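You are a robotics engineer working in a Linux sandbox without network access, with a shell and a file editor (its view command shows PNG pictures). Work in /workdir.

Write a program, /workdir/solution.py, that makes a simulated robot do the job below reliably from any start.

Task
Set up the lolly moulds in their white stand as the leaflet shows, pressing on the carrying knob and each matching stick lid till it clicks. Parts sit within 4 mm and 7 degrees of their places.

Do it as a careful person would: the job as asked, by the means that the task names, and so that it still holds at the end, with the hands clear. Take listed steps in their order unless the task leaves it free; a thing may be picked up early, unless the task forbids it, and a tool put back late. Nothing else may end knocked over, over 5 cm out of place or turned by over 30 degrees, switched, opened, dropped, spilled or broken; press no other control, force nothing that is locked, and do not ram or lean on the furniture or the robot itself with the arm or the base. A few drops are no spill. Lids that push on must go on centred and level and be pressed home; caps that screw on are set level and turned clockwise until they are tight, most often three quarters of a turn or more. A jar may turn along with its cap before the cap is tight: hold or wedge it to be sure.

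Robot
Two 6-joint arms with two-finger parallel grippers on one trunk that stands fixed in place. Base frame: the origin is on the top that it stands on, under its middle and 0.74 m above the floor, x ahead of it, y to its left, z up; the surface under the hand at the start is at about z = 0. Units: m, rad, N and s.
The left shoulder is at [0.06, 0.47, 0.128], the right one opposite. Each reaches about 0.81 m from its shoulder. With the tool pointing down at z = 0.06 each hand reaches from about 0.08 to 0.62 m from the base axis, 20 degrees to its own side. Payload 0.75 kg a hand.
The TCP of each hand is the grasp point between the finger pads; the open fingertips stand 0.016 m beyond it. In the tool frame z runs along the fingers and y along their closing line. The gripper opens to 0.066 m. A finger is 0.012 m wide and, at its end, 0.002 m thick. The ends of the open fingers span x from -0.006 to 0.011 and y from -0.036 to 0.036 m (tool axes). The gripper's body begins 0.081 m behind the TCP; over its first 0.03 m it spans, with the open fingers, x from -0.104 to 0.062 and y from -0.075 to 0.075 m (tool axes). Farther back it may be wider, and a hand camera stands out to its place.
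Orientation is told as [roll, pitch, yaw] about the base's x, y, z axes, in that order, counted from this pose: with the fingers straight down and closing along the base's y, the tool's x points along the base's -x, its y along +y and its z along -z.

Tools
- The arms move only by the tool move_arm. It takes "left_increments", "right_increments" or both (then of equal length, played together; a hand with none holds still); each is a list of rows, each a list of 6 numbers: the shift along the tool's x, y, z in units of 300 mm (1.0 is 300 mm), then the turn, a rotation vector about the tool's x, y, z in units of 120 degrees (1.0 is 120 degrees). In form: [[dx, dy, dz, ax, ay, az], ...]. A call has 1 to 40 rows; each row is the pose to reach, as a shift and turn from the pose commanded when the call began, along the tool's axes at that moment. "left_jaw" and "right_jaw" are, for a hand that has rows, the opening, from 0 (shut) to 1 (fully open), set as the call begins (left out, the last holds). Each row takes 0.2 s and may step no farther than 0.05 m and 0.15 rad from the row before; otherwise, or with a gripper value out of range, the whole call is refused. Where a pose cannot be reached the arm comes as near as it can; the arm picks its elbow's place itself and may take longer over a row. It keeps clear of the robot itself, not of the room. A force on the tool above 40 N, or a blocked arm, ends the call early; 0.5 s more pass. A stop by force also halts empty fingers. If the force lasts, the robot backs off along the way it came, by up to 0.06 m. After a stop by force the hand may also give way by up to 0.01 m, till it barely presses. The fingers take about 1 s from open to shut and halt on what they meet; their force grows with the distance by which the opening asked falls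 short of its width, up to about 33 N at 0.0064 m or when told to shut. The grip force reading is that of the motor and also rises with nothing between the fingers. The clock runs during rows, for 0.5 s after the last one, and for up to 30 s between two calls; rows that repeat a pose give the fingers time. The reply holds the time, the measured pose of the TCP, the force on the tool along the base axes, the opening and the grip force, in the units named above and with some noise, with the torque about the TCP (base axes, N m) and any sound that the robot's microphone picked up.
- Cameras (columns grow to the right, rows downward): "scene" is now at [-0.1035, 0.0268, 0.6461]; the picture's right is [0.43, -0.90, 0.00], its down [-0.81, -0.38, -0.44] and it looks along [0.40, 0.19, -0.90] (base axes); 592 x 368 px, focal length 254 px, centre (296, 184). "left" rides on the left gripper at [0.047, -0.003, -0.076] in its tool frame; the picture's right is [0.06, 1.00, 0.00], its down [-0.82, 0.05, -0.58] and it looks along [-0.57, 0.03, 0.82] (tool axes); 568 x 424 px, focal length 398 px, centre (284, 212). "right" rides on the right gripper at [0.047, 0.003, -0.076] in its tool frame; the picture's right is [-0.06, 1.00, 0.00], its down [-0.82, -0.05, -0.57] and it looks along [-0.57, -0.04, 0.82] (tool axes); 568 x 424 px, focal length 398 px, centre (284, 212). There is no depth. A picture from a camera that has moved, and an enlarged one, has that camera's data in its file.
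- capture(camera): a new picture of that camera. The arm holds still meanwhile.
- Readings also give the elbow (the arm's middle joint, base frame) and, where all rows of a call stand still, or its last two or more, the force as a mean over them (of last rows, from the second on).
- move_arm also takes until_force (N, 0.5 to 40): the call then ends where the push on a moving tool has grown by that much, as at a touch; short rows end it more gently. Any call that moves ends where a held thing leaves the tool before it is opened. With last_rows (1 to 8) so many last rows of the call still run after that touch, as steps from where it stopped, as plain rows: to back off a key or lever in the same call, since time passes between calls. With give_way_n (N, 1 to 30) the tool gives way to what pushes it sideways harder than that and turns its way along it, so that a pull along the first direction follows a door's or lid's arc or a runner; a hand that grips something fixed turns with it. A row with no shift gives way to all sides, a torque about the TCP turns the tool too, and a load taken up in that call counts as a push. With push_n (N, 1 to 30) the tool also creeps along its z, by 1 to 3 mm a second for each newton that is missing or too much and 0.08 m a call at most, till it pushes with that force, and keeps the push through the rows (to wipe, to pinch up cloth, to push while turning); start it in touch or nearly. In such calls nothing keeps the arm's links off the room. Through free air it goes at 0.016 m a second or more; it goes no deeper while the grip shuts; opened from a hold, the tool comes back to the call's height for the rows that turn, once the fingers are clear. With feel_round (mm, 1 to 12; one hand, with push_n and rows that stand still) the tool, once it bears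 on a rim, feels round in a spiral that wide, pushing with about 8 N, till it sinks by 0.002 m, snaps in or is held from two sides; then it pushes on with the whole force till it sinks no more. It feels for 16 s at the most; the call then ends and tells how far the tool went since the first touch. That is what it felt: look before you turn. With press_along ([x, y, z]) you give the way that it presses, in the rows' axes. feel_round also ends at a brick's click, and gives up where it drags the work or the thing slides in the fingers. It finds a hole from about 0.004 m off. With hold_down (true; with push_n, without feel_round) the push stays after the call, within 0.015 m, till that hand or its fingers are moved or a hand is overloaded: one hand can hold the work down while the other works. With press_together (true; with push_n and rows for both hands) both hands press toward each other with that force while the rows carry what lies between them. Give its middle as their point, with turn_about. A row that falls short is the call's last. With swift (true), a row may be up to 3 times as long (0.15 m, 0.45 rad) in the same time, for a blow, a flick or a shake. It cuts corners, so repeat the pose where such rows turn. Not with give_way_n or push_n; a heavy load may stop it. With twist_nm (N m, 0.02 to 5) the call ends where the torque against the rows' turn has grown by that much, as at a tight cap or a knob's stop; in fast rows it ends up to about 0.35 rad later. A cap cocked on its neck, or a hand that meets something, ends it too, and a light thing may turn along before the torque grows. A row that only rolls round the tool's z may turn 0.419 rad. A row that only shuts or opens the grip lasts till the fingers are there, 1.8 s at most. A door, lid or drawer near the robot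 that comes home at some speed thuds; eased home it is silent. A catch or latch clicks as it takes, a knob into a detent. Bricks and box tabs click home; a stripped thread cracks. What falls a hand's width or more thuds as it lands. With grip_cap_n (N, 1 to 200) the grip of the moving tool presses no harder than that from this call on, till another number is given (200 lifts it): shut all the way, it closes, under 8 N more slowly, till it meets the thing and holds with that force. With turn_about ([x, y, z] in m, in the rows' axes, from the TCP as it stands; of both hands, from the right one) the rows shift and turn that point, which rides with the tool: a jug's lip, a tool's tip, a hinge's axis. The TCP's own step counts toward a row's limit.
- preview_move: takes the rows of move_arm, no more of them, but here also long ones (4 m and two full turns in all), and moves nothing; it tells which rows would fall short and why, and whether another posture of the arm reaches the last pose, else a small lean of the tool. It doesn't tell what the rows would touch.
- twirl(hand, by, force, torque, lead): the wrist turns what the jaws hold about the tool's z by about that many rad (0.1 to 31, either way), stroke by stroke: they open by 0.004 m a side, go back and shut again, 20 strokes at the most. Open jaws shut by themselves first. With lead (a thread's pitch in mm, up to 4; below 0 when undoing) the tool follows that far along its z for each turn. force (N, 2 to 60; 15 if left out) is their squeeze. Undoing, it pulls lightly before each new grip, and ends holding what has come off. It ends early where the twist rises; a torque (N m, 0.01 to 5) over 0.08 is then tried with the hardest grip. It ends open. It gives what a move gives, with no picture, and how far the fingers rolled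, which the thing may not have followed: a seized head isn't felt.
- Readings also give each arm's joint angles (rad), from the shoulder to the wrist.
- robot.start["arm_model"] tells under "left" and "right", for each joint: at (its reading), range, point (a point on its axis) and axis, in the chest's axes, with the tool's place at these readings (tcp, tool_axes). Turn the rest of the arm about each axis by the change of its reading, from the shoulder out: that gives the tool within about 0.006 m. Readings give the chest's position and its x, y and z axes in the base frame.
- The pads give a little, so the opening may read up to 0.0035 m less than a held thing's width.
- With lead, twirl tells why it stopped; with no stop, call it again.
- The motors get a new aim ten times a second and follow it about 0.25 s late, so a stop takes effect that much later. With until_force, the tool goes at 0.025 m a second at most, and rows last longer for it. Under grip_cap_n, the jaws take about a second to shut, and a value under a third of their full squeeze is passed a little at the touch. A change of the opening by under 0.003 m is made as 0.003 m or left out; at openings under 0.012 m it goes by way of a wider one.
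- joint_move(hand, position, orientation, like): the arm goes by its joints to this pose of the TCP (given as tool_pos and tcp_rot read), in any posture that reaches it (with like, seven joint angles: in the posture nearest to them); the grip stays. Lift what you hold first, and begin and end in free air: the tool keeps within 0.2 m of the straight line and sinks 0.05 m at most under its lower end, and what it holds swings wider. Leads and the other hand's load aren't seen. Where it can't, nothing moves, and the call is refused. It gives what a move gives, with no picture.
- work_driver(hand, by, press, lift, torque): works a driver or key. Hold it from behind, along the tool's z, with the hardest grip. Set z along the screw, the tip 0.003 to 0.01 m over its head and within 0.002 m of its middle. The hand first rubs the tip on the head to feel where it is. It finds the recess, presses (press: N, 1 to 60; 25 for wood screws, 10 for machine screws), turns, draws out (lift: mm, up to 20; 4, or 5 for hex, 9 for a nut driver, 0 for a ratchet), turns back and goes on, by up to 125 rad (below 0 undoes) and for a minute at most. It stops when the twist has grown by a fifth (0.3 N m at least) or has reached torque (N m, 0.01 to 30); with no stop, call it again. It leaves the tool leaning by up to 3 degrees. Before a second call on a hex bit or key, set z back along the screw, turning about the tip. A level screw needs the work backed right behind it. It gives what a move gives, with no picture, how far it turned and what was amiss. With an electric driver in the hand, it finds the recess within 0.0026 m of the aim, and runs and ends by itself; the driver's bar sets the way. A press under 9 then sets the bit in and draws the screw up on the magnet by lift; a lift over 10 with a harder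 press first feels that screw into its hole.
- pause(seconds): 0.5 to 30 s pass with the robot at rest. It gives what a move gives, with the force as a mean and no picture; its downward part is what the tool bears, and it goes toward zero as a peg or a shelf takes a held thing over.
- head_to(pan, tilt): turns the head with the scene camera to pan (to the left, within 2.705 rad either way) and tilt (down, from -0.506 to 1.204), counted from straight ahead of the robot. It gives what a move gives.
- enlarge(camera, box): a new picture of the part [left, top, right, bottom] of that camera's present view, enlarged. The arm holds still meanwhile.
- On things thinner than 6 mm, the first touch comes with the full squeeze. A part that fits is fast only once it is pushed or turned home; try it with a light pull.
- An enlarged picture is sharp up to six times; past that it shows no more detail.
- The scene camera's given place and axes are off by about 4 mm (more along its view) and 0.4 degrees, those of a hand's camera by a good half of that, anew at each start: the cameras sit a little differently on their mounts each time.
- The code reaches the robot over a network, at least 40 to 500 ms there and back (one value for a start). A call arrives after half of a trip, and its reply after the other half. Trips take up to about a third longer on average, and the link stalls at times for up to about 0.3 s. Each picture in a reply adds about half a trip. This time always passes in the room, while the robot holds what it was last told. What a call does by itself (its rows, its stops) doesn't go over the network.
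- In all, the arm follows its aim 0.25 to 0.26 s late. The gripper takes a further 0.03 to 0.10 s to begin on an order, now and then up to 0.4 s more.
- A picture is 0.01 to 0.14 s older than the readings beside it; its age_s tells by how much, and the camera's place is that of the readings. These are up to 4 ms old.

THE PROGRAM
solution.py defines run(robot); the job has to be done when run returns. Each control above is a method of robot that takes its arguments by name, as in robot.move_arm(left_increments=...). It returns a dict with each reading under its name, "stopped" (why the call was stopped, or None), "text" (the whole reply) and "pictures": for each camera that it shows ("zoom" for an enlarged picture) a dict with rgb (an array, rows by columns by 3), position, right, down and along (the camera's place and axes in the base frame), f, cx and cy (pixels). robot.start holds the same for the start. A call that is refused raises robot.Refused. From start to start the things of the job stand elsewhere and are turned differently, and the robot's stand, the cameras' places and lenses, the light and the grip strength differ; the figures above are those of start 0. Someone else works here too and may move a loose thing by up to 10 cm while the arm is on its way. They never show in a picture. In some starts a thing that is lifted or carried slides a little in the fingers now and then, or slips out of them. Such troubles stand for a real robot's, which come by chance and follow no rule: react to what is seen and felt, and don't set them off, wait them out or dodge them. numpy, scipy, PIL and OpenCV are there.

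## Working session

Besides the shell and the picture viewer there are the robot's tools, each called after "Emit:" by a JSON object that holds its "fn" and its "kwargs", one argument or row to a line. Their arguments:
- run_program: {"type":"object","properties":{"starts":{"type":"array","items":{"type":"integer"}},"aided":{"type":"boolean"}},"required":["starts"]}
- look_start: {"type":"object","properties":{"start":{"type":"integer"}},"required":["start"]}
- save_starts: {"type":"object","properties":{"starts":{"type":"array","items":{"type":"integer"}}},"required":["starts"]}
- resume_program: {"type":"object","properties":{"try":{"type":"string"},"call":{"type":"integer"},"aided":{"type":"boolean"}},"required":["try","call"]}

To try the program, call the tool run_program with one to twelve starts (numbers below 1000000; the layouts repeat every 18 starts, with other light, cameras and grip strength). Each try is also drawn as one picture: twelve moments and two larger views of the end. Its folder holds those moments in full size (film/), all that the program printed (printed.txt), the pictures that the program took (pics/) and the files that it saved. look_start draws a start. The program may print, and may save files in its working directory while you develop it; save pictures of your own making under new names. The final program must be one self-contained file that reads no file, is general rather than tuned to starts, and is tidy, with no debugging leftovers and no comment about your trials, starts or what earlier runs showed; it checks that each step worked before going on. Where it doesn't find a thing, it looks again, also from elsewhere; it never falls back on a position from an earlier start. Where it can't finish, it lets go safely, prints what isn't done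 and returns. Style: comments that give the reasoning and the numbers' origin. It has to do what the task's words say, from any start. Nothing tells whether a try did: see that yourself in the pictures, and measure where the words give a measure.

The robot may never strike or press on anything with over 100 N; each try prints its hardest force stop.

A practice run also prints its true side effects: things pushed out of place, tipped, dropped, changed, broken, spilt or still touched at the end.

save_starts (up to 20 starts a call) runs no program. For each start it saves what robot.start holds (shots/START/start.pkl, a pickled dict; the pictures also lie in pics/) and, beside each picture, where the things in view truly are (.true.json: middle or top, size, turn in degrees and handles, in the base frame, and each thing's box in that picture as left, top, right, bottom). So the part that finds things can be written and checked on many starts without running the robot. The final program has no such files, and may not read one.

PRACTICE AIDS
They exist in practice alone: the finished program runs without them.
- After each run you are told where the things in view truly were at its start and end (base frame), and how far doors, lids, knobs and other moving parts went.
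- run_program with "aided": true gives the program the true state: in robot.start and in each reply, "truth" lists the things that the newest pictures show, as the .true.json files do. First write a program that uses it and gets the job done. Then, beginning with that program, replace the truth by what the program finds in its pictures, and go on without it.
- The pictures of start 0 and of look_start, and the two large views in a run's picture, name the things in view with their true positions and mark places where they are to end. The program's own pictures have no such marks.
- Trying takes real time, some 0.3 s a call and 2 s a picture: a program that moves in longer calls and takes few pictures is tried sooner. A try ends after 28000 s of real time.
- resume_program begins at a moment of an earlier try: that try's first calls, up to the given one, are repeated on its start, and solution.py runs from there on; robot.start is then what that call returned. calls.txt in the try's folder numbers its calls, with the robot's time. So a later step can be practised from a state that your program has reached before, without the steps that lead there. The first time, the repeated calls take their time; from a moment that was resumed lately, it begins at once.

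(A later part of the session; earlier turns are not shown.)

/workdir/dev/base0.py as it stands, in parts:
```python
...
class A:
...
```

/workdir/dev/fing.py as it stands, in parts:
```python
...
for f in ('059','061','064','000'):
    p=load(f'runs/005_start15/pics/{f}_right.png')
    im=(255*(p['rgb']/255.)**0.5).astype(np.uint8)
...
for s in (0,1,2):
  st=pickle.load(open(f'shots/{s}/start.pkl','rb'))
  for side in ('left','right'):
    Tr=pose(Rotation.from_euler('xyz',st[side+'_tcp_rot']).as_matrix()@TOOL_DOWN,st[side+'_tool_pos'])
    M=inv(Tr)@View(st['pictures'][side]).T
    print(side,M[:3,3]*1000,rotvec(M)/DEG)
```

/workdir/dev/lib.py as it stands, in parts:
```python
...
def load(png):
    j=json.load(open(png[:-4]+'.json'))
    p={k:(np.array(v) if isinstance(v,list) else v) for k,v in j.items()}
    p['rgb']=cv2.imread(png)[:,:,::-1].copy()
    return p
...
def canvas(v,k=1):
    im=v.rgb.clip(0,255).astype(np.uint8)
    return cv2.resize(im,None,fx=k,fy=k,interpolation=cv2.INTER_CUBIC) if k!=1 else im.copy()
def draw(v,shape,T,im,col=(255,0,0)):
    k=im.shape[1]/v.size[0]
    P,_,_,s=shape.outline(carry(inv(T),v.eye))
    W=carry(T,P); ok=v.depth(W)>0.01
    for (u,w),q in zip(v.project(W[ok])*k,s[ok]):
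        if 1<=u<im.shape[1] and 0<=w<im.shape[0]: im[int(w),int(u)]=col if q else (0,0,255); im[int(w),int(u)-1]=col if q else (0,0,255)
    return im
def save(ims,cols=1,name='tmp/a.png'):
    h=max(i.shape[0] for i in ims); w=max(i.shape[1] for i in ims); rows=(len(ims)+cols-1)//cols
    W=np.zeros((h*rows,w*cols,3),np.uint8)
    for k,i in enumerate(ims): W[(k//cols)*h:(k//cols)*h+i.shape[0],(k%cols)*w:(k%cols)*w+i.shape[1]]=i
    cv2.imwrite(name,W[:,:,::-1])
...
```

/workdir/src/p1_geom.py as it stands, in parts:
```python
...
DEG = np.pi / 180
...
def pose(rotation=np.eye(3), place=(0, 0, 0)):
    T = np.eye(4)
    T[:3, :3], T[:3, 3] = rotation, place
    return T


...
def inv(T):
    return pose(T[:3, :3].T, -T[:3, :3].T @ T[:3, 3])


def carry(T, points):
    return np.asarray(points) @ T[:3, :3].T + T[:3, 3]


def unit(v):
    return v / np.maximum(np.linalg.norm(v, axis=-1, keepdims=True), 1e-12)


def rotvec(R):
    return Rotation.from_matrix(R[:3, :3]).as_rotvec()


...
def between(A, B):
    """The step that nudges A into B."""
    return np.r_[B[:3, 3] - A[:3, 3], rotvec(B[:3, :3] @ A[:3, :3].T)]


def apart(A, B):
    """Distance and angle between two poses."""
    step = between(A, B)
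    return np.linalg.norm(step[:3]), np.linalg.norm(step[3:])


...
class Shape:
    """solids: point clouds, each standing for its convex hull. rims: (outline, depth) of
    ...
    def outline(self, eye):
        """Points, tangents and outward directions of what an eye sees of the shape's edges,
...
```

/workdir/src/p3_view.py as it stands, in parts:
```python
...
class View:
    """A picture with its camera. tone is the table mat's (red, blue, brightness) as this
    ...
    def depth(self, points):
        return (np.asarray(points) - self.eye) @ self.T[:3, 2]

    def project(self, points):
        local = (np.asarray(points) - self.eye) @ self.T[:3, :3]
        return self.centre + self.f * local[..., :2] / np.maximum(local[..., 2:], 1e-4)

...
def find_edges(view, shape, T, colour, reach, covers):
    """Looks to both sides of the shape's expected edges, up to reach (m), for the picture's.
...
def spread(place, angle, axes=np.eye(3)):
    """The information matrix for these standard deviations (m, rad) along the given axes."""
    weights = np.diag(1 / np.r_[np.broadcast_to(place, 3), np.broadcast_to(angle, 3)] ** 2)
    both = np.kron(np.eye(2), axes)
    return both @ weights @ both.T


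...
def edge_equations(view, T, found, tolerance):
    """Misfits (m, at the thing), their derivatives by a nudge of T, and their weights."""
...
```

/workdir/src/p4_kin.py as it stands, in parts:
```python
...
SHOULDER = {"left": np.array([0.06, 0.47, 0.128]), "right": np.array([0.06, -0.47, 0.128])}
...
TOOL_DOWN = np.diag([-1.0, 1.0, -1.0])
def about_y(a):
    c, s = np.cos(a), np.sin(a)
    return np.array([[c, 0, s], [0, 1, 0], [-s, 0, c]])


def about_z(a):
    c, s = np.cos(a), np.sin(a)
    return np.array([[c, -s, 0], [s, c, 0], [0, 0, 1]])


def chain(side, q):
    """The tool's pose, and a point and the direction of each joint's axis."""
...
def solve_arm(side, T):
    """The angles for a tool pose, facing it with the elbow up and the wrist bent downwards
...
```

View /workdir/tmp/a.png

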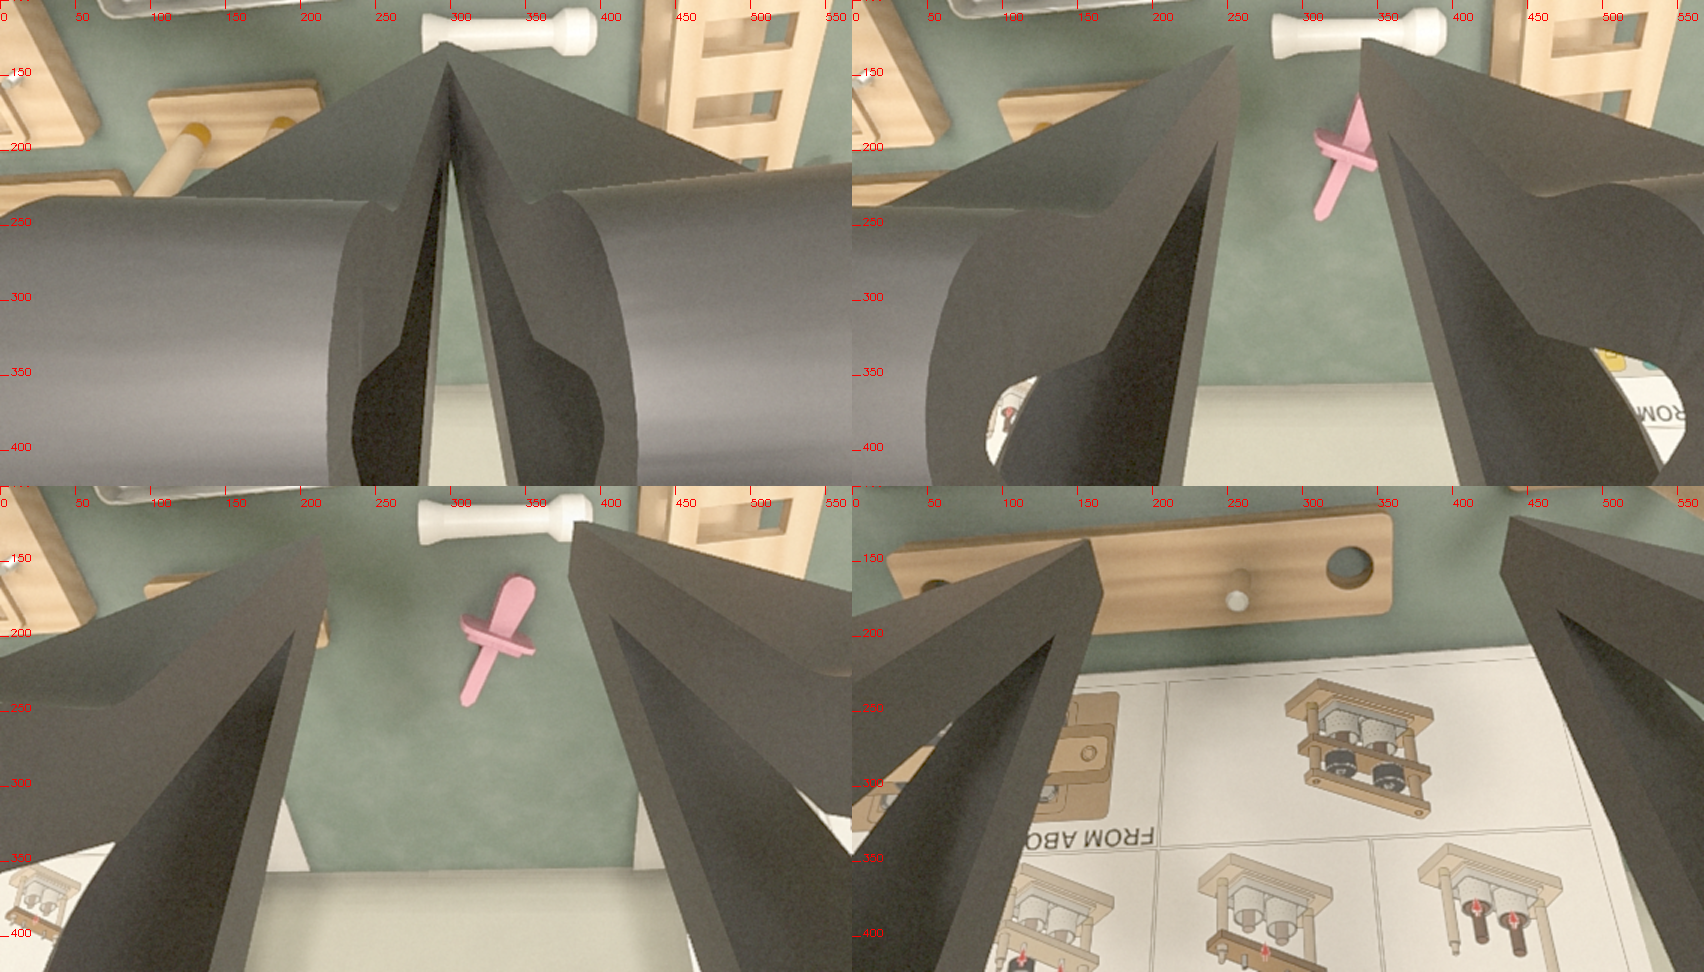

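```bash
cd /workdir && cat > dev/fing2.py <<'E'
import sys; sys.path[:0]=['dev']
from lib import *
from scipy.spatial import cKDTree
def mk(v,gap):
    xa,xb,zt,t0,xn,xf,yo,xo,yi=v
    g=gap*500
    return Shape([np.array([(xa,s*(g+yi),zt),(xb,s*(g+yi),zt),(xa,s*(g+yi+t0),zt),(xb,s*(g+yi+t0),zt),(xn,s*(g+yi),-45),(xf,s*(g+yi),-45),(xo,s*(g+yo),-45),(xf,s*(g+yo),-45)])*MM for s in (-1,1)],spacing=1*MM)
V0=np.array([6,-6,16,2,24,-24,28,24,0.])
cams=[]
for s in range(18):
  st=pickle.load(open(f'shots/{s}/start.pkl','rb'))
  for side in ('left','right'):
    Tr=pose(Rotation.from_euler('xyz',st[side+'_tcp_rot']).as_matrix()@TOOL_DOWN,st[side+'_tool_pos'])
    v=View(st['pictures'][side]); v.T=inv(Tr)@v.T
    c=dict(views=[(v,0.066)],d=np.zeros(3),s=s,side=side); cams.append(c)
    if s==15 and side=='right':
        for f,g in (('061',0.02),('064',0.04)):
            w=View(load(f'runs/005_start15/pics/{f}_right.png')); w.T=v.T; c['views'].append((w,g))
p=V0.copy(); n=len(p); prior=spread(2.4*MM,0.24*DEG)
for c in cams: c['T']=np.eye(4)
for it in range(8):
    H=np.diag(1/np.array([1,1,.3,.5,5,5,5,5,.3])**2); g=-H@(p-V0)
    shs={gap:[mk(p,gap)]+[mk(p+0.1*e,gap) for e in np.eye(n)] for gap in (0.066,0.04,0.02)}
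    for c in cams:
        HH=np.zeros((n+6,n+6)); gg=np.zeros(n+6)
        reach=[6,5,3,2,1.5,1,1,1][it]*MM
        c['T']=fit([c['views'][0][0]],shs[0.066][0],c['T'],'black',prior,reaches=(reach,reach),about=np.eye(4)).T; T=c['T']
        for view,gap in c['views']:
            sh=shs[gap][0]
            found=find_edges(view,sh,T,'black',reach,())
            mis,J,w,_=edge_equations(view,T,found,0.4*reach)
            eye=carry(inv(T),view.eye); uv=view.project(carry(T,found[0])); dep=view.depth(carry(T,found[0]))
            K=[]
            for s2 in shs[gap][1:]:
                u2=view.project(carry(T,s2.outline(eye)[0])); dd,ii=cKDTree(u2).query(uv)
                K.append(np.clip(((u2[ii]-uv)*found[1]).sum(1)*dep/view.f/0.1,-1.2*MM,1.2*MM)*(dd*dep/view.f<0.8*MM))
            w=w/(0.5*MM)**2*(5 if len(c['views'])>1 else 1)*(found[0][:,2]>-0.03); A=np.c_[np.array(K).T,J]; HH+=A.T@(A*w[:,None]); gg+=-A.T@(mis*w)
        c['rms']=np.sqrt((w*mis**2).sum()/w.sum())*1000
        HH[n:,n:]+=prior; gg[n:]-=prior@between(np.eye(4),T)
        S=HH[:n,n:]@np.linalg.inv(HH[n:,n:]); H+=HH[:n,:n]-S@HH[n:,:n]; g+=gg[:n]-S@gg[n:]
    p+=np.linalg.solve(H,g); print(p)
D=np.array([between(np.eye(4),c['T']) for c in cams])*np.r_[[1000]*3,[1/DEG]*3]
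print(D.mean(0),D.std(0)); print(np.array([c['rms'] for c in cams]))
for c,d in zip(cams,D):
    if c['s'] in (1,12): print(c['s'],c['side'],d)
c=cams[31]
save([draw(v,mk(p,g),c['T'],(255*(canvas(v)/255.)**0.6).astype(np.uint8)) for v,g in c['views']],3)
E
python3 dev/fing2.py
```

```text
[  6.33  -4.31  16.32   2.52  24.   -13.75  16.01  22.58   1.56]
[  6.    -4.42  17.74   1.46  24.   -14.59  19.73  21.77   1.56]
[  6.19  -4.34  17.71   1.24  24.   -14.64  21.26  21.4    1.52]
[  6.33  -4.21  17.6    1.32  24.   -14.58  22.42  21.06   1.42]
[  6.47  -4.03  17.46   1.39  24.   -14.43  23.37  20.81   1.28]
[  6.63  -3.8   17.26   1.45  24.   -14.23  24.46  20.56   1.1 ]
[  6.74  -3.62  17.11   1.47  24.   -14.05  25.09  20.43   0.95]
[  6.83  -3.49  17.     1.49  24.   -13.9   25.51  20.34   0.84]
[ 0.54 -0.22  1.93 -0.02  0.01  0.02] [2.15 1.5  2.15 0.21 0.08 0.1 ]
[0.06 0.08 0.1  0.04 0.07 0.05 0.06 0.07 0.05 0.08 0.07 0.05 0.04 0.06 0.1  0.06 0.07 0.04 0.07 0.07 0.03 0.11 0.05 0.08 0.06 0.06 0.06 0.06 0.06 0.04 0.09 0.14 0.07
 0.06 0.05 0.04]
1 left [ 0.71  1.51  2.85 -0.35 -0.03 -0.13]
1 right [ 1.06 -0.52  1.48  0.03  0.05 -0.02]
12 left [-0.56 -2.91  0.33  0.18 -0.04  0.07]
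12 right [-1.91 -0.39  4.55  0.18 -0.01 -0.02]
```

View /workdir/tmp/a.png

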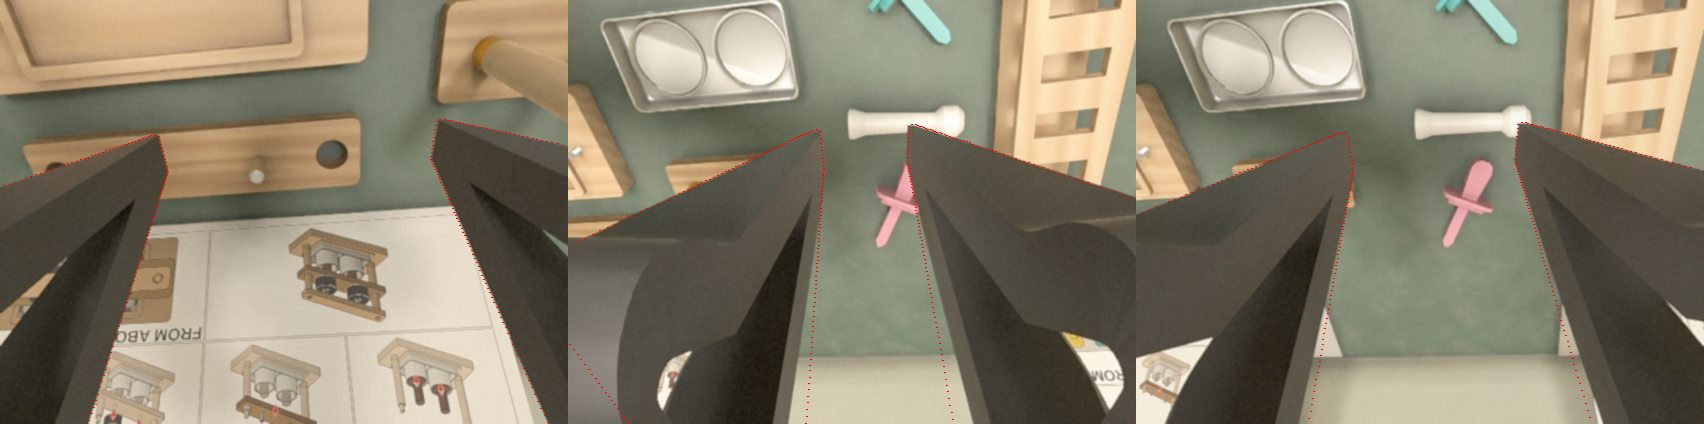

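```bash
cd /workdir && python3 - <<'E'
s=open('dev/fing2.py').read()
s=s.replace("xa,xb,zt,t0,xn,xf,yo,xo,yi=v","xa,xb,zt,t0,yb,xf,yo,xo,yi=v; xn=xo").replace("(xn,s*(g+yi),-45),(xf,s*(g+yi),-45)","(xn,s*(g+yb),-45),(xf,s*(g+yb),-45)")
s=s.replace("V0=np.array([6,-6,16,2,24,-24,28,24,0.])","V0=np.array([7,-4,16,1.6,3,-20,27,20,0.])").replace("[1,1,.3,.5,5,5,5,5,.3]","[1,1,.3,.5,5,8,5,5,.3]")
s=s.replace("range(8)","range(16)").replace("[6,5,3,2,1.5,1,1,1][it]","([6,5,4,3,3,2,2,1.5]+[1]*20)[it]").replace("p+=np.linalg.solve(H,g); print(p)","p+=np.linalg.solve(H,g)*(1.5 if 3<it<14 else 1)\nprint(p)")
open('dev/fing2.py','w').write(s)
E
python3 dev/fing2.py
cat > dev/handshape.py <<'E'
import sys; sys.path[:0]=['dev']
from lib import *
g=33
parts=[np.array([(7,s*g,16),(-4.5,s*g,16),(7,s*(g+2),16),(-4.5,s*(g+2),16),(21,s*(g+3),-45),(-21,s*(g+3),-45),(21,s*(g+27),-45),(-21,s*(g+27),-45)]) for s in (-1,1)]
parts+=[box((-27,27),(s*(g+3),s*(g+34)),(-81,-45)) for s in (-1,1)]
parts+=[box((-22,22),(-75,75),(-125,-81)),box((-25,25),(-22,22),(-175,-125)),box((-104,-25),(-23,23),(-150,-85)),box((36,62),(-12,12),(-97,-72))]
ims=[]
for n,(rpy,err) in zip(('003','006','008'),(([0,0,np.pi/2],[.5,3.9,-2.2]),([0,0,0],[1.9,1.7,-2.5]),([0,0,-np.pi/2],[.5,1.6,-2]))):
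    v=View(load(f'runs/005_start15/pics/{n}_zoom.png'))
    T=pose(Rotation.from_euler('xyz',np.array(rpy)+[0.014,0,0]).as_matrix()@TOOL_DOWN,np.array([.25,.15,.2])+np.array(err)*MM)
    im=(255*(canvas(v,1.5)/255.)**0.6).astype(np.uint8)
    for p in parts: draw(v,Shape([p*MM]),T,im)
    ims.append(im[:,100:730])
save(ims,3,'tmp/b.png')
E
python3 dev/handshape.py
```

```text
[  7.93  -2.08  16.12   1.72   6.04 -24.06  28.56  20.08  -0.05]
[ 0.45 -0.22  0.22 -0.02  0.    0.03] [2.18 1.53 2.23 0.11 0.04 0.09]
[0.04 0.06 0.05 0.06 0.06 0.04 0.05 0.05 0.03 0.04 0.04 0.05 0.04 0.04 0.03 0.04 0.06 0.05 0.05 0.05 0.05 0.07 0.05 0.05 0.05 0.05 0.05 0.04 0.07 0.04 0.04 0.04 0.05
 0.05 0.04 0.04]
1 left [ 0.66  1.71  1.03  0.03 -0.04 -0.04]
1 right [ 0.94 -0.59 -0.34 -0.16  0.02  0.01]
12 left [-0.66 -2.92 -1.34  0.13 -0.02  0.04]
12 right [-2.06 -0.53  2.99 -0.09  0.04 -0.08]
```

View /workdir/tmp/b.png

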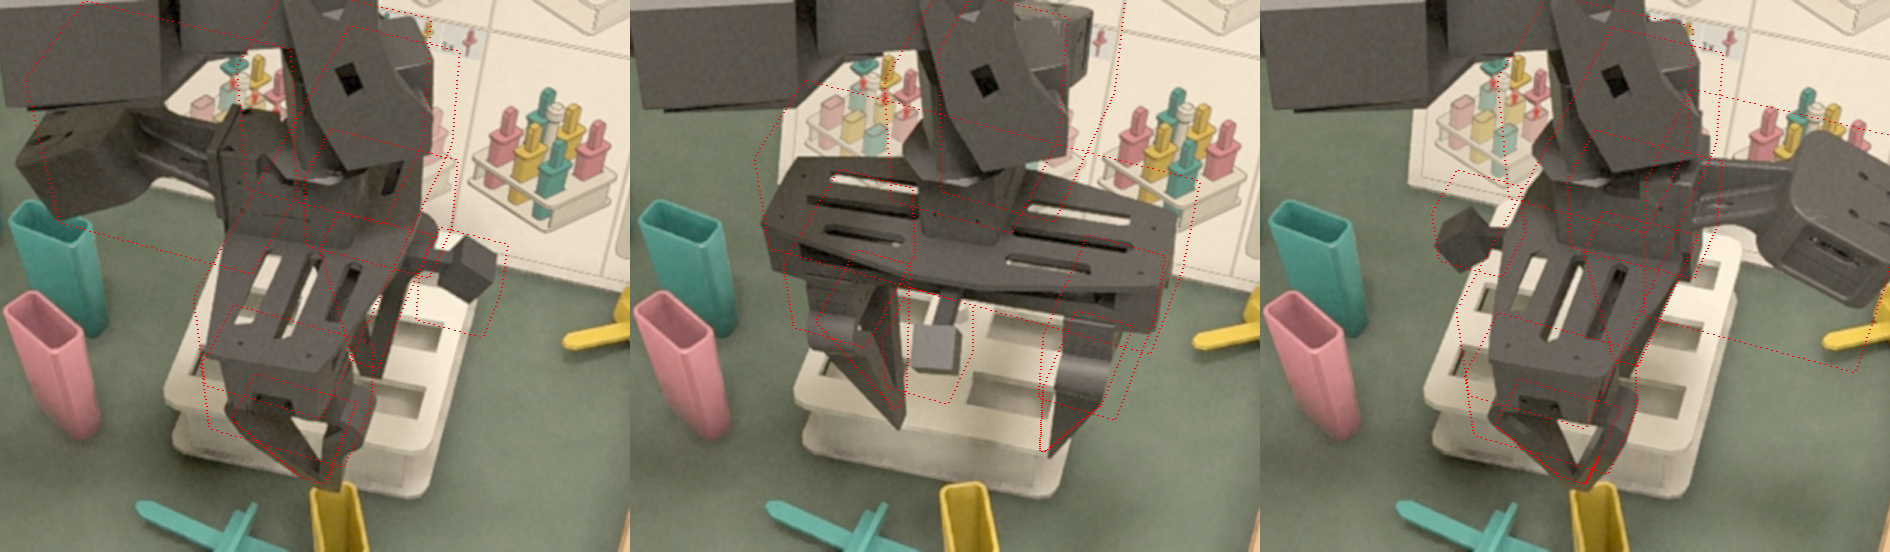

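```bash
cd /workdir
cat src/p1_geom.py src/p4_kin.py > solution.py; cat >> solution.py <<'E'
import pickle
def rd(r,s): return pose(Rotation.from_euler('xyz',r[s+'_tcp_rot']).as_matrix()@TOOL_DOWN,r[s+'_tool_pos'])
class A:
    def __init__(s,robot,side): s.robot=robot; s.side=side; s.T=rd(robot.start,side); s.aim=s.T.copy(); s.qa=solve_arm(side,s.aim)
    def go(s,q,hold=0):
        ps=[chain(s.side,s.qa+(q-s.qa)*t)[0] for t in np.linspace(0,1,30)]
        n=int(max(1,np.ceil(max(max(apart(a,b)[0]/0.045,apart(a,b)[1]/0.14) for a,b in zip(ps,ps[1:]))*29)))
        rows=[]
        for k in range(1,n+1+hold):
            D=inv(s.aim)@chain(s.side,s.qa+(q-s.qa)*min(1,k/n))[0]; rows.append(list(np.r_[D[:3,3]/0.3,rotvec(D)/(120*DEG)]))
        r=s.robot.move_arm(**{s.side+'_increments':rows}); s.r=r
        if r['stopped']: print(r['stopped'])
        s.qa=q.copy(); s.aim=chain(s.side,q)[0]; s.T=rd(r,s.side); s.q=solve_arm(s.side,s.T)
def tool(side,p,yaw=0,tilt=0):
    az=np.arctan2(p[1]-SHOULDER[side][1],p[0]-0.06)
    return pose(about_z(az)@about_y(-tilt)@about_z(yaw)@TOOL_DOWN,p)
def run(robot):
    L,R=A(robot,'left'),A(robot,'right')
    for a in (L,R):
        p=a.T[:3,3].copy(); p[2]=0.3; p[:2]=SHOULDER[a.side][:2]+unit(p[:2]-SHOULDER[a.side][:2])*0.3
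        a.go(solve_arm(a.side,tool(a.side,p)))
        a.go(solve_arm(a.side,tool(a.side,[0.29,SHOULDER[a.side][1],0.33])))
    robot.head_to(pan=0.12,tilt=1.0)
    p=robot.capture(camera='scene')['pictures']['scene']
    P=np.array([[x,y,0] for x in (-0.03,0.7) for y in (-0.5,0.62)]+[[0.6,0,0.27]]); d=P-p['position']
    uv=np.c_[p['cx']+p['f']*(d@p['right'])/(d@p['along']),p['cy']+p['f']*(d@p['down'])/(d@p['along'])]
    lo=np.clip(uv.min(0),0,[592,368]); hi=np.clip(uv.max(0),0,[592,368]); print(lo,hi,p['f'])
    for l in (0,148,296):
        if l==148: continue
        for t in (0,184):
            z=robot.enlarge(camera='scene',box=[l,t,l+296,t+184])['pictures']['zoom']
    for a,pts in ((L,[([0.3,0.33,0.27],0,0),([0.36,0.12,0.27],1.0,0.1),([0.2,0.15,0.27],-1.2,0.0)]),(R,[([0.3,-0.3,0.29],0,0),([0.36,-0.1,0.29],-1.0,0.15),([0.2,-0.15,0.29],1.2,0.0)])):
        for pt,yaw,tilt in pts:
            a.go(solve_arm(a.side,tool(a.side,pt,yaw,tilt)),hold=1)
            robot.capture(camera=a.side)
        a.go(solve_arm(a.side,tool(a.side,[0.29,SHOULDER[a.side][1],0.33])))
    if abs(robot.start['left_tool_pos'][1]-0.444)>0.001: return
    log=[]
    for pt,tilt in (([0.33,0.3,0.2],0),([0.35,0.0,0.2],0.3)):
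        q0=solve_arm('left',tool('left',pt,0,tilt)); L.go(q0)
        x=0
        for st in [4]*7+[-3]*14+[1.5]*8+[4]*4+[0]*2:
            x+=st*1e-3; L.go(q0+x); log.append(np.r_[x,L.q-q0,L.r['left_force']])
    pickle.dump(np.array(log),open('fr.pkl','wb'))
E
```

```text
(no output)
```

Emit:
{"fn": "run_program", "kwargs": {
  "starts": [0,1,2,3,4,5,6,7,8]
}}

```text
start 0: the program ran to its end; ended at 102 s after 96 calls; force stops 0; side effects: none; picture: runs/007_start0/film.png
truly, at the start (base frame, m): lolly stand middle [0.334, 0.222, 0.032], turned 6.0 degrees; pink lolly mould middle [0.338, 0.54, 0.043], turned -83.0 degrees; yellow lolly mould middle [0.323, 0.397, 0.043], turned 54.0 degrees; teal lolly mould middle [0.295, 0.339, 0.043], turned -85.0 degrees; teal lolly mould middle [0.465, 0.232, 0.043], turned -152.0 degrees; yellow lolly mould middle [0.212, 0.367, 0.043], turned -15.0 degrees; pink lolly mould middle [0.426, 0.44, 0.043], turned -177.0 degrees; pink stick lid middle [0.288, -0.14, 0.017], turned 86.0 degrees; yellow stick lid middle [0.418, -0.113, 0.017], turned -66.0 degrees; teal stick lid middle [0.157, 0.021, 0.017], turned -58.0 degrees; teal stick lid middle [0.228, -0.061, 0.017], turned -132.0 degrees; yellow stick lid middle [0.327, 0.09, 0.015], turned -74.0 degrees; pink stick lid middle [0.191, 0.124, 0.017], turned -107.0 degrees; carrying knob middle [0.453, 0.098, 0.014], turned -172.0 degrees; press base middle [0.353, -0.5, 0.02], turned -90.0 degrees; guide post middle [0.413, -0.302, 0.099], turned -90.0 degrees
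truly, at the end (base frame, m): lolly stand middle [0.334, 0.222, 0.032], turned 6.0 degrees; pink lolly mould middle [0.338, 0.54, 0.043], turned -83.0 degrees; yellow lolly mould middle [0.323, 0.397, 0.043], turned 54.0 degrees; teal lolly mould middle [0.295, 0.339, 0.043], turned -85.0 degrees; teal lolly mould middle [0.465, 0.232, 0.043], turned -152.0 degrees; yellow lolly mould middle [0.212, 0.367, 0.043], turned -15.0 degrees; pink lolly mould middle [0.426, 0.44, 0.043], turned -177.0 degrees; pink stick lid middle [0.288, -0.14, 0.017], turned 86.0 degrees; yellow stick lid middle [0.418, -0.113, 0.017], turned -66.0 degrees; teal stick lid middle [0.157, 0.021, 0.017], turned -58.0 degrees; teal stick lid middle [0.228, -0.061, 0.017], turned -132.0 degrees; yellow stick lid middle [0.327, 0.09, 0.015], turned -74.0 degrees; pink stick lid middle [0.191, 0.124, 0.017], turned -107.0 degrees; carrying knob middle [0.453, 0.098, 0.014], turned -172.0 degrees; drying holder middle [0.358, 0.024, 0.035], turned -91.0 degrees; guide post middle [0.413, -0.238, 0.099], turned -90.0 degrees
[51.04032941 49.12336812] [532.41126405 347.51553234] 253.8

start 1: the program ran to its end; ended at 46 s after 24 calls; force stops 0; side effects: none; picture: runs/007_start1/film.png
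truly, at the start (base frame, m): lolly stand middle [0.233, -0.045, 0.032], turned 91.0 degrees; pink lolly mould middle [0.227, 0.086, 0.043], turned -73.0 degrees; yellow lolly mould middle [0.102, -0.037, 0.043], turned 3.0 degrees; teal lolly mould middle [0.309, 0.101, 0.043], turned 170.0 degrees; teal lolly mould middle [0.021, 0.22, 0.043], turned -143.0 degrees; yellow lolly mould middle [0.394, 0.095, 0.043], turned 100.0 degrees; pink lolly mould middle [0.181, 0.224, 0.043], turned -81.0 degrees; pink stick lid middle [0.377, -0.321, 0.017], turned -113.0 degrees; yellow stick lid middle [0.301, -0.394, 0.017], turned 36.0 degrees; teal stick lid middle [0.134, -0.263, 0.017], turned 10.0 degrees; teal stick lid middle [0.106, -0.111, 0.017], turned -127.0 degrees; yellow stick lid middle [0.22, -0.305, 0.017], turned 23.0 degrees; pink stick lid middle [0.383, -0.125, 0.017], turned 166.0 degrees; carrying knob middle [0.084, -0.188, 0.014], turned 41.0 degrees; drying holder middle [0.289, -0.199, 0.035], turned -87.0 degrees; guide post middle [0.359, -0.463, 0.099], turned -87.0 degrees
truly, at the end (base frame, m): lolly stand middle [0.233, -0.045, 0.032], turned 91.0 degrees; pink lolly mould middle [0.227, 0.086, 0.043], turned -73.0 degrees; yellow lolly mould middle [0.102, -0.037, 0.043], turned 3.0 degrees; teal lolly mould middle [0.309, 0.101, 0.043], turned 170.0 degrees; teal lolly mould middle [0.021, 0.22, 0.043], turned -143.0 degrees; yellow lolly mould middle [0.394, 0.095, 0.043], turned 100.0 degrees; pink lolly mould middle [0.181, 0.224, 0.043], turned -81.0 degrees; pink stick lid middle [0.377, -0.321, 0.017], turned -113.0 degrees; yellow stick lid middle [0.301, -0.394, 0.017], turned 36.0 degrees; teal stick lid middle [0.134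, -0.263, 0.017], turned 10.0 degrees; teal stick lid middle [0.106, -0.111, 0.017], turned -127.0 degrees; yellow stick lid middle [0.22, -0.305, 0.017], turned 23.0 degrees; pink stick lid middle [0.383, -0.125, 0.017], turned 166.0 degrees; carrying knob middle [0.084, -0.188, 0.014], turned 41.0 degrees; guide post middle [0.359, -0.463, 0.099], turned -87.0 degrees; guide post middle [0.363, -0.527, 0.099], turned -87.0 degrees
[70.15054449 59.89106637] [513.97249715 334.91950083] 233.8

start 2: the program ran to its end; ended at 34 s after 24 calls; force stops 0; side effects: none; picture: runs/007_start2/film.png
truly, at the start (base frame, m): lolly stand middle [0.135, 0.212, 0.032], turned -83.0 degrees; pink lolly mould middle [0.346, 0.308, 0.043], turned 100.0 degrees; yellow lolly mould middle [0.195, 0.399, 0.043], turned 96.0 degrees; teal lolly mould middle [0.302, 0.37, 0.043], turned 78.0 degrees; teal lolly mould middle [0.3, 0.464, 0.043], turned -54.0 degrees; yellow lolly mould middle [0.29, 0.538, 0.043], turned 20.0 degrees; pink lolly mould middle [0.274, 0.223, 0.043], turned 54.0 degrees; pink stick lid middle [0.411, -0.082, 0.017], turned 123.0 degrees; yellow stick lid middle [0.329, -0.089, 0.017], turned -180.0 degrees; teal stick lid middle [0.133, 0.032, 0.017], turned 52.0 degrees; teal stick lid middle [0.409, 0.11, 0.017], turned 43.0 degrees; yellow stick lid middle [0.392, 0.186, 0.017], turned -142.0 degrees; pink stick lid middle [0.187, -0.11, 0.017], turned -36.0 degrees; carrying knob middle [0.337, 0.107, 0.013], turned 108.0 degrees; pressing board middle [0.423, -0.5, 0.021], turned -90.0 degrees; guide post middle [0.363, -0.302, 0.099], turned -90.0 degrees
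truly, at the end (base frame, m): lolly stand middle [0.135, 0.212, 0.032], turned -83.0 degrees; pink lolly mould middle [0.346, 0.308, 0.043], turned 100.0 degrees; yellow lolly mould middle [0.195, 0.399, 0.043], turned 96.0 degrees; teal lolly mould middle [0.302, 0.37, 0.043], turned 78.0 degrees; teal lolly mould middle [0.3, 0.464, 0.043], turned -54.0 degrees; yellow lolly mould middle [0.29, 0.538, 0.043], turned 20.0 degrees; pink lolly mould middle [0.274, 0.223, 0.043], turned 54.0 degrees; pink stick lid middle [0.411, -0.082, 0.017], turned 123.0 degrees; yellow stick lid middle [0.329, -0.089, 0.017], turned -180.0 degrees; teal stick lid middle [0.133, 0.032, 0.017], turned 52.0 degrees; teal stick lid middle [0.409, 0.11, 0.017], turned 43.0 degrees; yellow stick lid middle [0.392, 0.186, 0.017], turned -142.0 degrees; pink stick lid middle [0.187, -0.11, 0.017], turned -36.0 degrees; carrying knob middle [0.337, 0.107, 0.013], turned 108.0 degrees; guide post middle [0.363, -0.302, 0.099], turned -90.0 degrees; press base middle [0.303, -0.5, 0.02], turned -90.0 degrees
[74.49513375 61.3895716 ] [510.48576597 332.42203232] 230.0

start 3: the program ran to its end; ended at 45 s after 24 calls; force stops 0; side effects: none; picture: runs/007_start3/film.png
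truly, at the start (base frame, m): lolly stand middle [0.284, -0.014, 0.032], turned -82.0 degrees; pink lolly mould middle [0.246, 0.22, 0.043], turned 75.0 degrees; yellow lolly mould middle [0.411, 0.056, 0.043], turned 5.0 degrees; teal lolly mould middle [0.127, -0.009, 0.043], turned 36.0 degrees; teal lolly mould middle [0.307, 0.408, 0.043], turned 57.0 degrees; yellow lolly mould middle [0.426, 0.213, 0.043], turned 45.0 degrees; pink lolly mould middle [0.06, 0.277, 0.043], turned 164.0 degrees; pink stick lid middle [0.112, -0.072, 0.017], turned 88.0 degrees; yellow stick lid middle [0.164, -0.153, 0.017], turned -104.0 degrees; teal stick lid middle [0.262, -0.143, 0.017], turned 145.0 degrees; teal stick lid middle [0.279, -0.284, 0.017], turned -79.0 degrees; yellow stick lid middle [0.375, -0.291, 0.017], turned -36.0 degrees; pink stick lid middle [0.103, -0.173, 0.017], turned -61.0 degrees; carrying knob middle [0.144, -0.268, 0.014], turned -158.0 degrees; drying holder middle [0.315, -0.201, 0.035], turned -82.0 degrees; lolly set leaflet middle [0.579, 0.034, 0.133], turned -89.0 degrees
truly, at the end (base frame, m): lolly stand middle [0.284, -0.014, 0.032], turned -82.0 degrees; pink lolly mould middle [0.246, 0.22, 0.043], turned 75.0 degrees; yellow lolly mould middle [0.411, 0.056, 0.043], turned 5.0 degrees; teal lolly mould middle [0.127, -0.009, 0.043], turned 36.0 degrees; teal lolly mould middle [0.307, 0.408, 0.043], turned 57.0 degrees; yellow lolly mould middle [0.426, 0.213, 0.043], turned 45.0 degrees; pink lolly mould middle [0.06, 0.277, 0.043], turned 164.0 degrees; pink stick lid middle [0.112, -0.072, 0.017], turned 88.0 degrees; yellow stick lid middle [0.164, -0.153, 0.017], turned -104.0 degrees; teal stick lid middle [0.262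, -0.143, 0.017], turned 145.0 degrees; teal stick lid middle [0.279, -0.284, 0.017], turned -79.0 degrees; yellow stick lid middle [0.375, -0.291, 0.017], turned -36.0 degrees; pink stick lid middle [0.103, -0.173, 0.017], turned -61.0 degrees; carrying knob middle [0.144, -0.268, 0.014], turned -158.0 degrees; guide post middle [0.363, -0.438, 0.099], turned -90.0 degrees; guide post middle [0.363, -0.502, 0.099], turned -90.0 degrees
[53.40440956 50.50375462] [530.13056852 346.03403893] 251.3

start 4: the program ran to its end; ended at 31 s after 24 calls; force stops 0; side effects: none; picture: runs/007_start4/film.png
truly, at the start (base frame, m): lolly stand middle [0.353, 0.17, 0.032], turned -90.0 degrees; pink lolly mould middle [0.576, 0.46, 0.043], turned 113.0 degrees; yellow lolly mould middle [0.413, 0.314, 0.043], turned 80.0 degrees; teal lolly mould middle [0.228, 0.27, 0.043], turned -42.0 degrees; teal lolly mould middle [0.263, 0.375, 0.043], turned 161.0 degrees; yellow lolly mould middle [0.405, 0.452, 0.043], turned -107.0 degrees; pink lolly mould middle [0.227, 0.477, 0.043], turned -66.0 degrees; pink stick lid middle [0.212, -0.135, 0.017], turned -161.0 degrees; yellow stick lid middle [0.226, 0.123, 0.017], turned 122.0 degrees; teal stick lid middle [0.476, 0.178, 0.017], turned -75.0 degrees; teal stick lid middle [0.49, 0.066, 0.017], turned 52.0 degrees; yellow stick lid middle [0.153, -0.029, 0.017], turned -104.0 degrees; pink stick lid middle [0.571, -0.144, 0.017], turned -12.0 degrees; carrying knob middle [0.47, -0.195, 0.014], turned -138.0 degrees; guide post middle [0.413, -0.352, 0.099], turned -90.0 degrees; press base middle [0.353, -0.55, 0.02], turned -90.0 degrees
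truly, at the end (base frame, m): lolly stand middle [0.353, 0.17, 0.032], turned -90.0 degrees; pink lolly mould middle [0.576, 0.46, 0.043], turned 113.0 degrees; yellow lolly mould middle [0.413, 0.314, 0.043], turned 80.0 degrees; teal lolly mould middle [0.228, 0.27, 0.043], turned -42.0 degrees; teal lolly mould middle [0.263, 0.375, 0.043], turned 161.0 degrees; yellow lolly mould middle [0.405, 0.452, 0.043], turned -107.0 degrees; pink lolly mould middle [0.227, 0.477, 0.043], turned -66.0 degrees; pink stick lid middle [0.212, -0.135, 0.017], turned -161.0 degrees; yellow stick lid middle [0.226, 0.123, 0.017], turned 122.0 degrees; teal stick lid middle [0.476, 0.178, 0.017], turned -75.0 degrees; teal stick lid middle [0.49, 0.066, 0.017], turned 52.0 degrees; yellow stick lid middle [0.153, -0.029, 0.017], turned -104.0 degrees; pink stick lid middle [0.571, -0.144, 0.017], turned -12.0 degrees; carrying knob middle [0.47, -0.195, 0.014], turned -138.0 degrees; guide post middle [0.413, -0.352, 0.099], turned -90.0 degrees; guide post middle [0.413, -0.288, 0.099], turned -90.0 degrees
[80.56296451 64.88849849] [504.57310816 328.46110754] 223.7

start 5: the program ran to its end; ended at 34 s after 24 calls; force stops 0; side effects: none; picture: runs/007_start5/film.png
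truly, at the start (base frame, m): lolly stand middle [0.375, 0.169, 0.032], turned 152.0 degrees; pink lolly mould middle [0.574, 0.428, 0.043], turned -10.0 degrees; yellow lolly mould middle [0.395, 0.43, 0.043], turned 71.0 degrees; teal lolly mould middle [0.398, 0.336, 0.043], turned 28.0 degrees; teal lolly mould middle [0.236, 0.414, 0.043], turned -58.0 degrees; yellow lolly mould middle [0.224, 0.259, 0.043], turned 86.0 degrees; pink lolly mould middle [0.324, 0.346, 0.043], turned 105.0 degrees; pink stick lid middle [0.33, -0.105, 0.017], turned -89.0 degrees; yellow stick lid middle [0.146, 0.038, 0.017], turned 148.0 degrees; teal stick lid middle [0.428, -0.177, 0.017], turned 122.0 degrees; teal stick lid middle [0.48, -0.112, 0.017], turned 39.0 degrees; yellow stick lid middle [0.174, -0.083, 0.017], turned 65.0 degrees; pink stick lid middle [0.312, -0.205, 0.017], turned 83.0 degrees; carrying knob middle [0.259, -0.112, 0.014], turned -28.0 degrees; drying holder middle [0.35, -0.038, 0.035], turned -91.0 degrees; guide post middle [0.413, -0.288, 0.099], turned -90.0 degrees
truly, at the end (base frame, m): lolly stand middle [0.375, 0.169, 0.032], turned 152.0 degrees; pink lolly mould middle [0.574, 0.428, 0.043], turned -10.0 degrees; yellow lolly mould middle [0.395, 0.43, 0.043], turned 71.0 degrees; teal lolly mould middle [0.398, 0.336, 0.043], turned 28.0 degrees; teal lolly mould middle [0.236, 0.414, 0.043], turned -58.0 degrees; yellow lolly mould middle [0.224, 0.259, 0.043], turned 86.0 degrees; pink lolly mould middle [0.324, 0.346, 0.043], turned 105.0 degrees; pink stick lid middle [0.33, -0.105, 0.017], turned -89.0 degrees; yellow stick lid middle [0.146, 0.038, 0.017], turned 148.0 degrees; teal stick lid middle [0.428, -0.177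, 0.017], turned 122.0 degrees; teal stick lid middle [0.48, -0.112, 0.017], turned 39.0 degrees; yellow stick lid middle [0.174, -0.083, 0.017], turned 65.0 degrees; pink stick lid middle [0.312, -0.205, 0.017], turned 83.0 degrees; carrying knob middle [0.259, -0.112, 0.014], turned -28.0 degrees; guide post middle [0.413, -0.352, 0.099], turned -90.0 degrees; guide post middle [0.413, -0.288, 0.099], turned -90.0 degrees
[77.3441359 63.6879034] [507.96647552 331.32044567] 227.0

start 6: the program ran to its end; ended at 38 s after 24 calls; force stops 0; side effects: none; picture: runs/007_start6/film.png
truly, at the start (base frame, m): lolly stand middle [0.352, 0.037, 0.032], turned -37.0 degrees; pink lolly mould middle [0.461, 0.306, 0.043], turned 113.0 degrees; yellow lolly mould middle [0.319, 0.326, 0.043], turned 87.0 degrees; teal lolly mould middle [0.179, 0.261, 0.043], turned -146.0 degrees; teal lolly mould middle [0.251, 0.271, 0.043], turned -98.0 degrees; yellow lolly mould middle [0.176, 0.097, 0.043], turned -153.0 degrees; pink lolly mould middle [0.288, 0.202, 0.043], turned -45.0 degrees; pink stick lid middle [0.201, -0.101, 0.017], turned 95.0 degrees; yellow stick lid middle [0.285, -0.299, 0.017], turned 150.0 degrees; teal stick lid middle [0.137, -0.151, 0.017], turned 98.0 degrees; teal stick lid middle [0.429, -0.271, 0.017], turned -9.0 degrees; yellow stick lid middle [0.216, -0.279, 0.017], turned 45.0 degrees; pink stick lid middle [0.33, -0.17, 0.064], turned 0.0 degrees; carrying knob middle [0.14, 0.0, 0.014], turned 8.0 degrees; drying holder middle [0.308, -0.17, 0.035], turned -90.0 degrees; lolly set leaflet middle [0.577, 0.02, 0.133], turned -90.0 degrees
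truly, at the end (base frame, m): lolly stand middle [0.352, 0.037, 0.032], turned -37.0 degrees; pink lolly mould middle [0.461, 0.306, 0.043], turned 113.0 degrees; yellow lolly mould middle [0.319, 0.326, 0.043], turned 87.0 degrees; teal lolly mould middle [0.179, 0.261, 0.043], turned -146.0 degrees; teal lolly mould middle [0.251, 0.271, 0.043], turned -98.0 degrees; yellow lolly mould middle [0.176, 0.097, 0.043], turned -153.0 degrees; pink lolly mould middle [0.288, 0.202, 0.043], turned -45.0 degrees; pink stick lid middle [0.201, -0.101, 0.017], turned 95.0 degrees; yellow stick lid middle [0.285, -0.299, 0.017], turned 150.0 degrees; teal stick lid middle [0.137, -0.151, 0.017], turned 98.0 degrees; teal stick lid middle [0.429, -0.271, 0.017], turned -9.0 degrees; yellow stick lid middle [0.216, -0.279, 0.017], turned 45.0 degrees; pink stick lid middle [0.33, -0.17, 0.064], turned 0.0 degrees; carrying knob middle [0.14, 0.0, 0.014], turned 8.0 degrees; guide post middle [0.363, -0.438, 0.099], turned -90.0 degrees; guide post middle [0.363, -0.502, 0.099], turned -90.0 degrees
[61.75630637 54.49803519] [522.77881986 341.05000365] 243.2

start 7: the program ran to its end; ended at 40 s after 24 calls; force stops 0; side effects: none; picture: runs/007_start7/film.png
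truly, at the start (base frame, m): lolly stand middle [0.353, 0.22, 0.032], turned -90.0 degrees; pink lolly mould middle [0.208, 0.301, 0.043], turned -91.0 degrees; yellow lolly mould middle [0.192, 0.239, 0.043], turned -123.0 degrees; teal lolly mould middle [0.352, 0.535, 0.043], turned -75.0 degrees; teal lolly mould middle [0.349, 0.364, 0.043], turned -174.0 degrees; yellow lolly mould middle [0.421, 0.44, 0.043], turned -59.0 degrees; pink lolly mould middle [0.204, 0.417, 0.043], turned -107.0 degrees; pink stick lid middle [0.419, -0.117, 0.017], turned 41.0 degrees; yellow stick lid middle [0.485, 0.202, 0.017], turned -70.0 degrees; teal stick lid middle [0.166, -0.059, 0.017], turned 9.0 degrees; teal stick lid middle [0.273, 0.1, 0.017], turned 109.0 degrees; yellow stick lid middle [0.419, -0.044, 0.017], turned -157.0 degrees; pink stick lid middle [0.189, 0.148, 0.017], turned -127.0 degrees; carrying knob middle [0.236, -0.074, 0.013], turned -70.0 degrees; press base middle [0.353, -0.5, 0.02], turned -90.0 degrees; guide post middle [0.413, -0.302, 0.099], turned -90.0 degrees
truly, at the end (base frame, m): lolly stand middle [0.353, 0.22, 0.032], turned -90.0 degrees; pink lolly mould middle [0.208, 0.301, 0.043], turned -91.0 degrees; yellow lolly mould middle [0.192, 0.239, 0.043], turned -123.0 degrees; teal lolly mould middle [0.352, 0.535, 0.043], turned -75.0 degrees; teal lolly mould middle [0.349, 0.364, 0.043], turned -174.0 degrees; yellow lolly mould middle [0.421, 0.44, 0.043], turned -59.0 degrees; pink lolly mould middle [0.204, 0.417, 0.043], turned -107.0 degrees; pink stick lid middle [0.419, -0.117, 0.017], turned 41.0 degrees; yellow stick lid middle [0.485, 0.202, 0.017], turned -70.0 degrees; teal stick lid middle [0.166,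 -0.059, 0.017], turned 9.0 degrees; teal stick lid middle [0.273, 0.1, 0.017], turned 109.0 degrees; yellow stick lid middle [0.419, -0.044, 0.017], turned -157.0 degrees; pink stick lid middle [0.189, 0.148, 0.017], turned -127.0 degrees; carrying knob middle [0.236, -0.074, 0.013], turned -70.0 degrees; guide post middle [0.413, -0.302, 0.099], turned -90.0 degrees; press base middle [0.353, -0.5, 0.02], turned -90.0 degrees
[30.33237588 37.48397787] [552.27531082 361.05112331] 275.2

start 8: the program ran to its end; ended at 35 s after 24 calls; force stops 0; side effects: none; picture: runs/007_start8/film.png
truly, at the start (base frame, m): lolly stand middle [0.32, 0.15, 0.032], turned -2.0 degrees; pink lolly mould middle [0.159, 0.363, 0.043], turned -18.0 degrees; yellow lolly mould middle [0.382, 0.365, 0.043], turned 77.0 degrees; teal lolly mould middle [0.326, 0.305, 0.043], turned 92.0 degrees; teal lolly mould middle [0.145, 0.133, 0.043], turned -94.0 degrees; yellow lolly mould middle [0.191, 0.221, 0.043], turned 92.0 degrees; pink lolly mould middle [0.115, -0.001, 0.043], turned 79.0 degrees; pink stick lid middle [0.093, 0.184, 0.017], turned -32.0 degrees; yellow stick lid middle [0.382, -0.177, 0.021], turned -124.0 degrees; teal stick lid middle [0.211, -0.194, 0.017], turned -18.0 degrees; teal stick lid middle [0.237, -0.032, 0.017], turned 16.0 degrees; yellow stick lid middle [0.305, -0.168, 0.022], turned -97.0 degrees; pink stick lid middle [0.063, -0.129, 0.017], turned 162.0 degrees; carrying knob middle [0.411, -0.283, 0.014], turned 123.0 degrees; drying holder middle [0.272, -0.124, 0.035], turned -91.0 degrees; lolly set leaflet middle [0.566, 0.055, 0.133], turned -88.0 degrees
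truly, at the end (base frame, m): lolly stand middle [0.32, 0.15, 0.032], turned -2.0 degrees; pink lolly mould middle [0.159, 0.363, 0.043], turned -18.0 degrees; yellow lolly mould middle [0.382, 0.365, 0.043], turned 77.0 degrees; teal lolly mould middle [0.326, 0.305, 0.043], turned 92.0 degrees; teal lolly mould middle [0.145, 0.133, 0.043], turned -94.0 degrees; yellow lolly mould middle [0.191, 0.221, 0.043], turned 92.0 degrees; pink lolly mould middle [0.115, -0.001, 0.043], turned 79.0 degrees; pink stick lid middle [0.093, 0.184, 0.017], turned -32.0 degrees; yellow stick lid middle [0.382, -0.177, 0.021], turned -124.0 degrees; teal stick lid middle [0.211, -0.194, 0.017], turned -18.0 degrees; teal stick lid middle [0.237, -0.032, 0.017], turned 16.0 degrees; yellow stick lid middle [0.305, -0.168, 0.022], turned -97.0 degrees; pink stick lid middle [0.063, -0.129, 0.017], turned 162.0 degrees; carrying knob middle [0.411, -0.283, 0.014], turned 123.0 degrees; guide post middle [0.363, -0.452, 0.099], turned -90.0 degrees; guide post middle [0.363, -0.388, 0.099], turned -90.0 degrees
[16.7024025  28.49751062] [566.50211858 368.        ] 290.4
```

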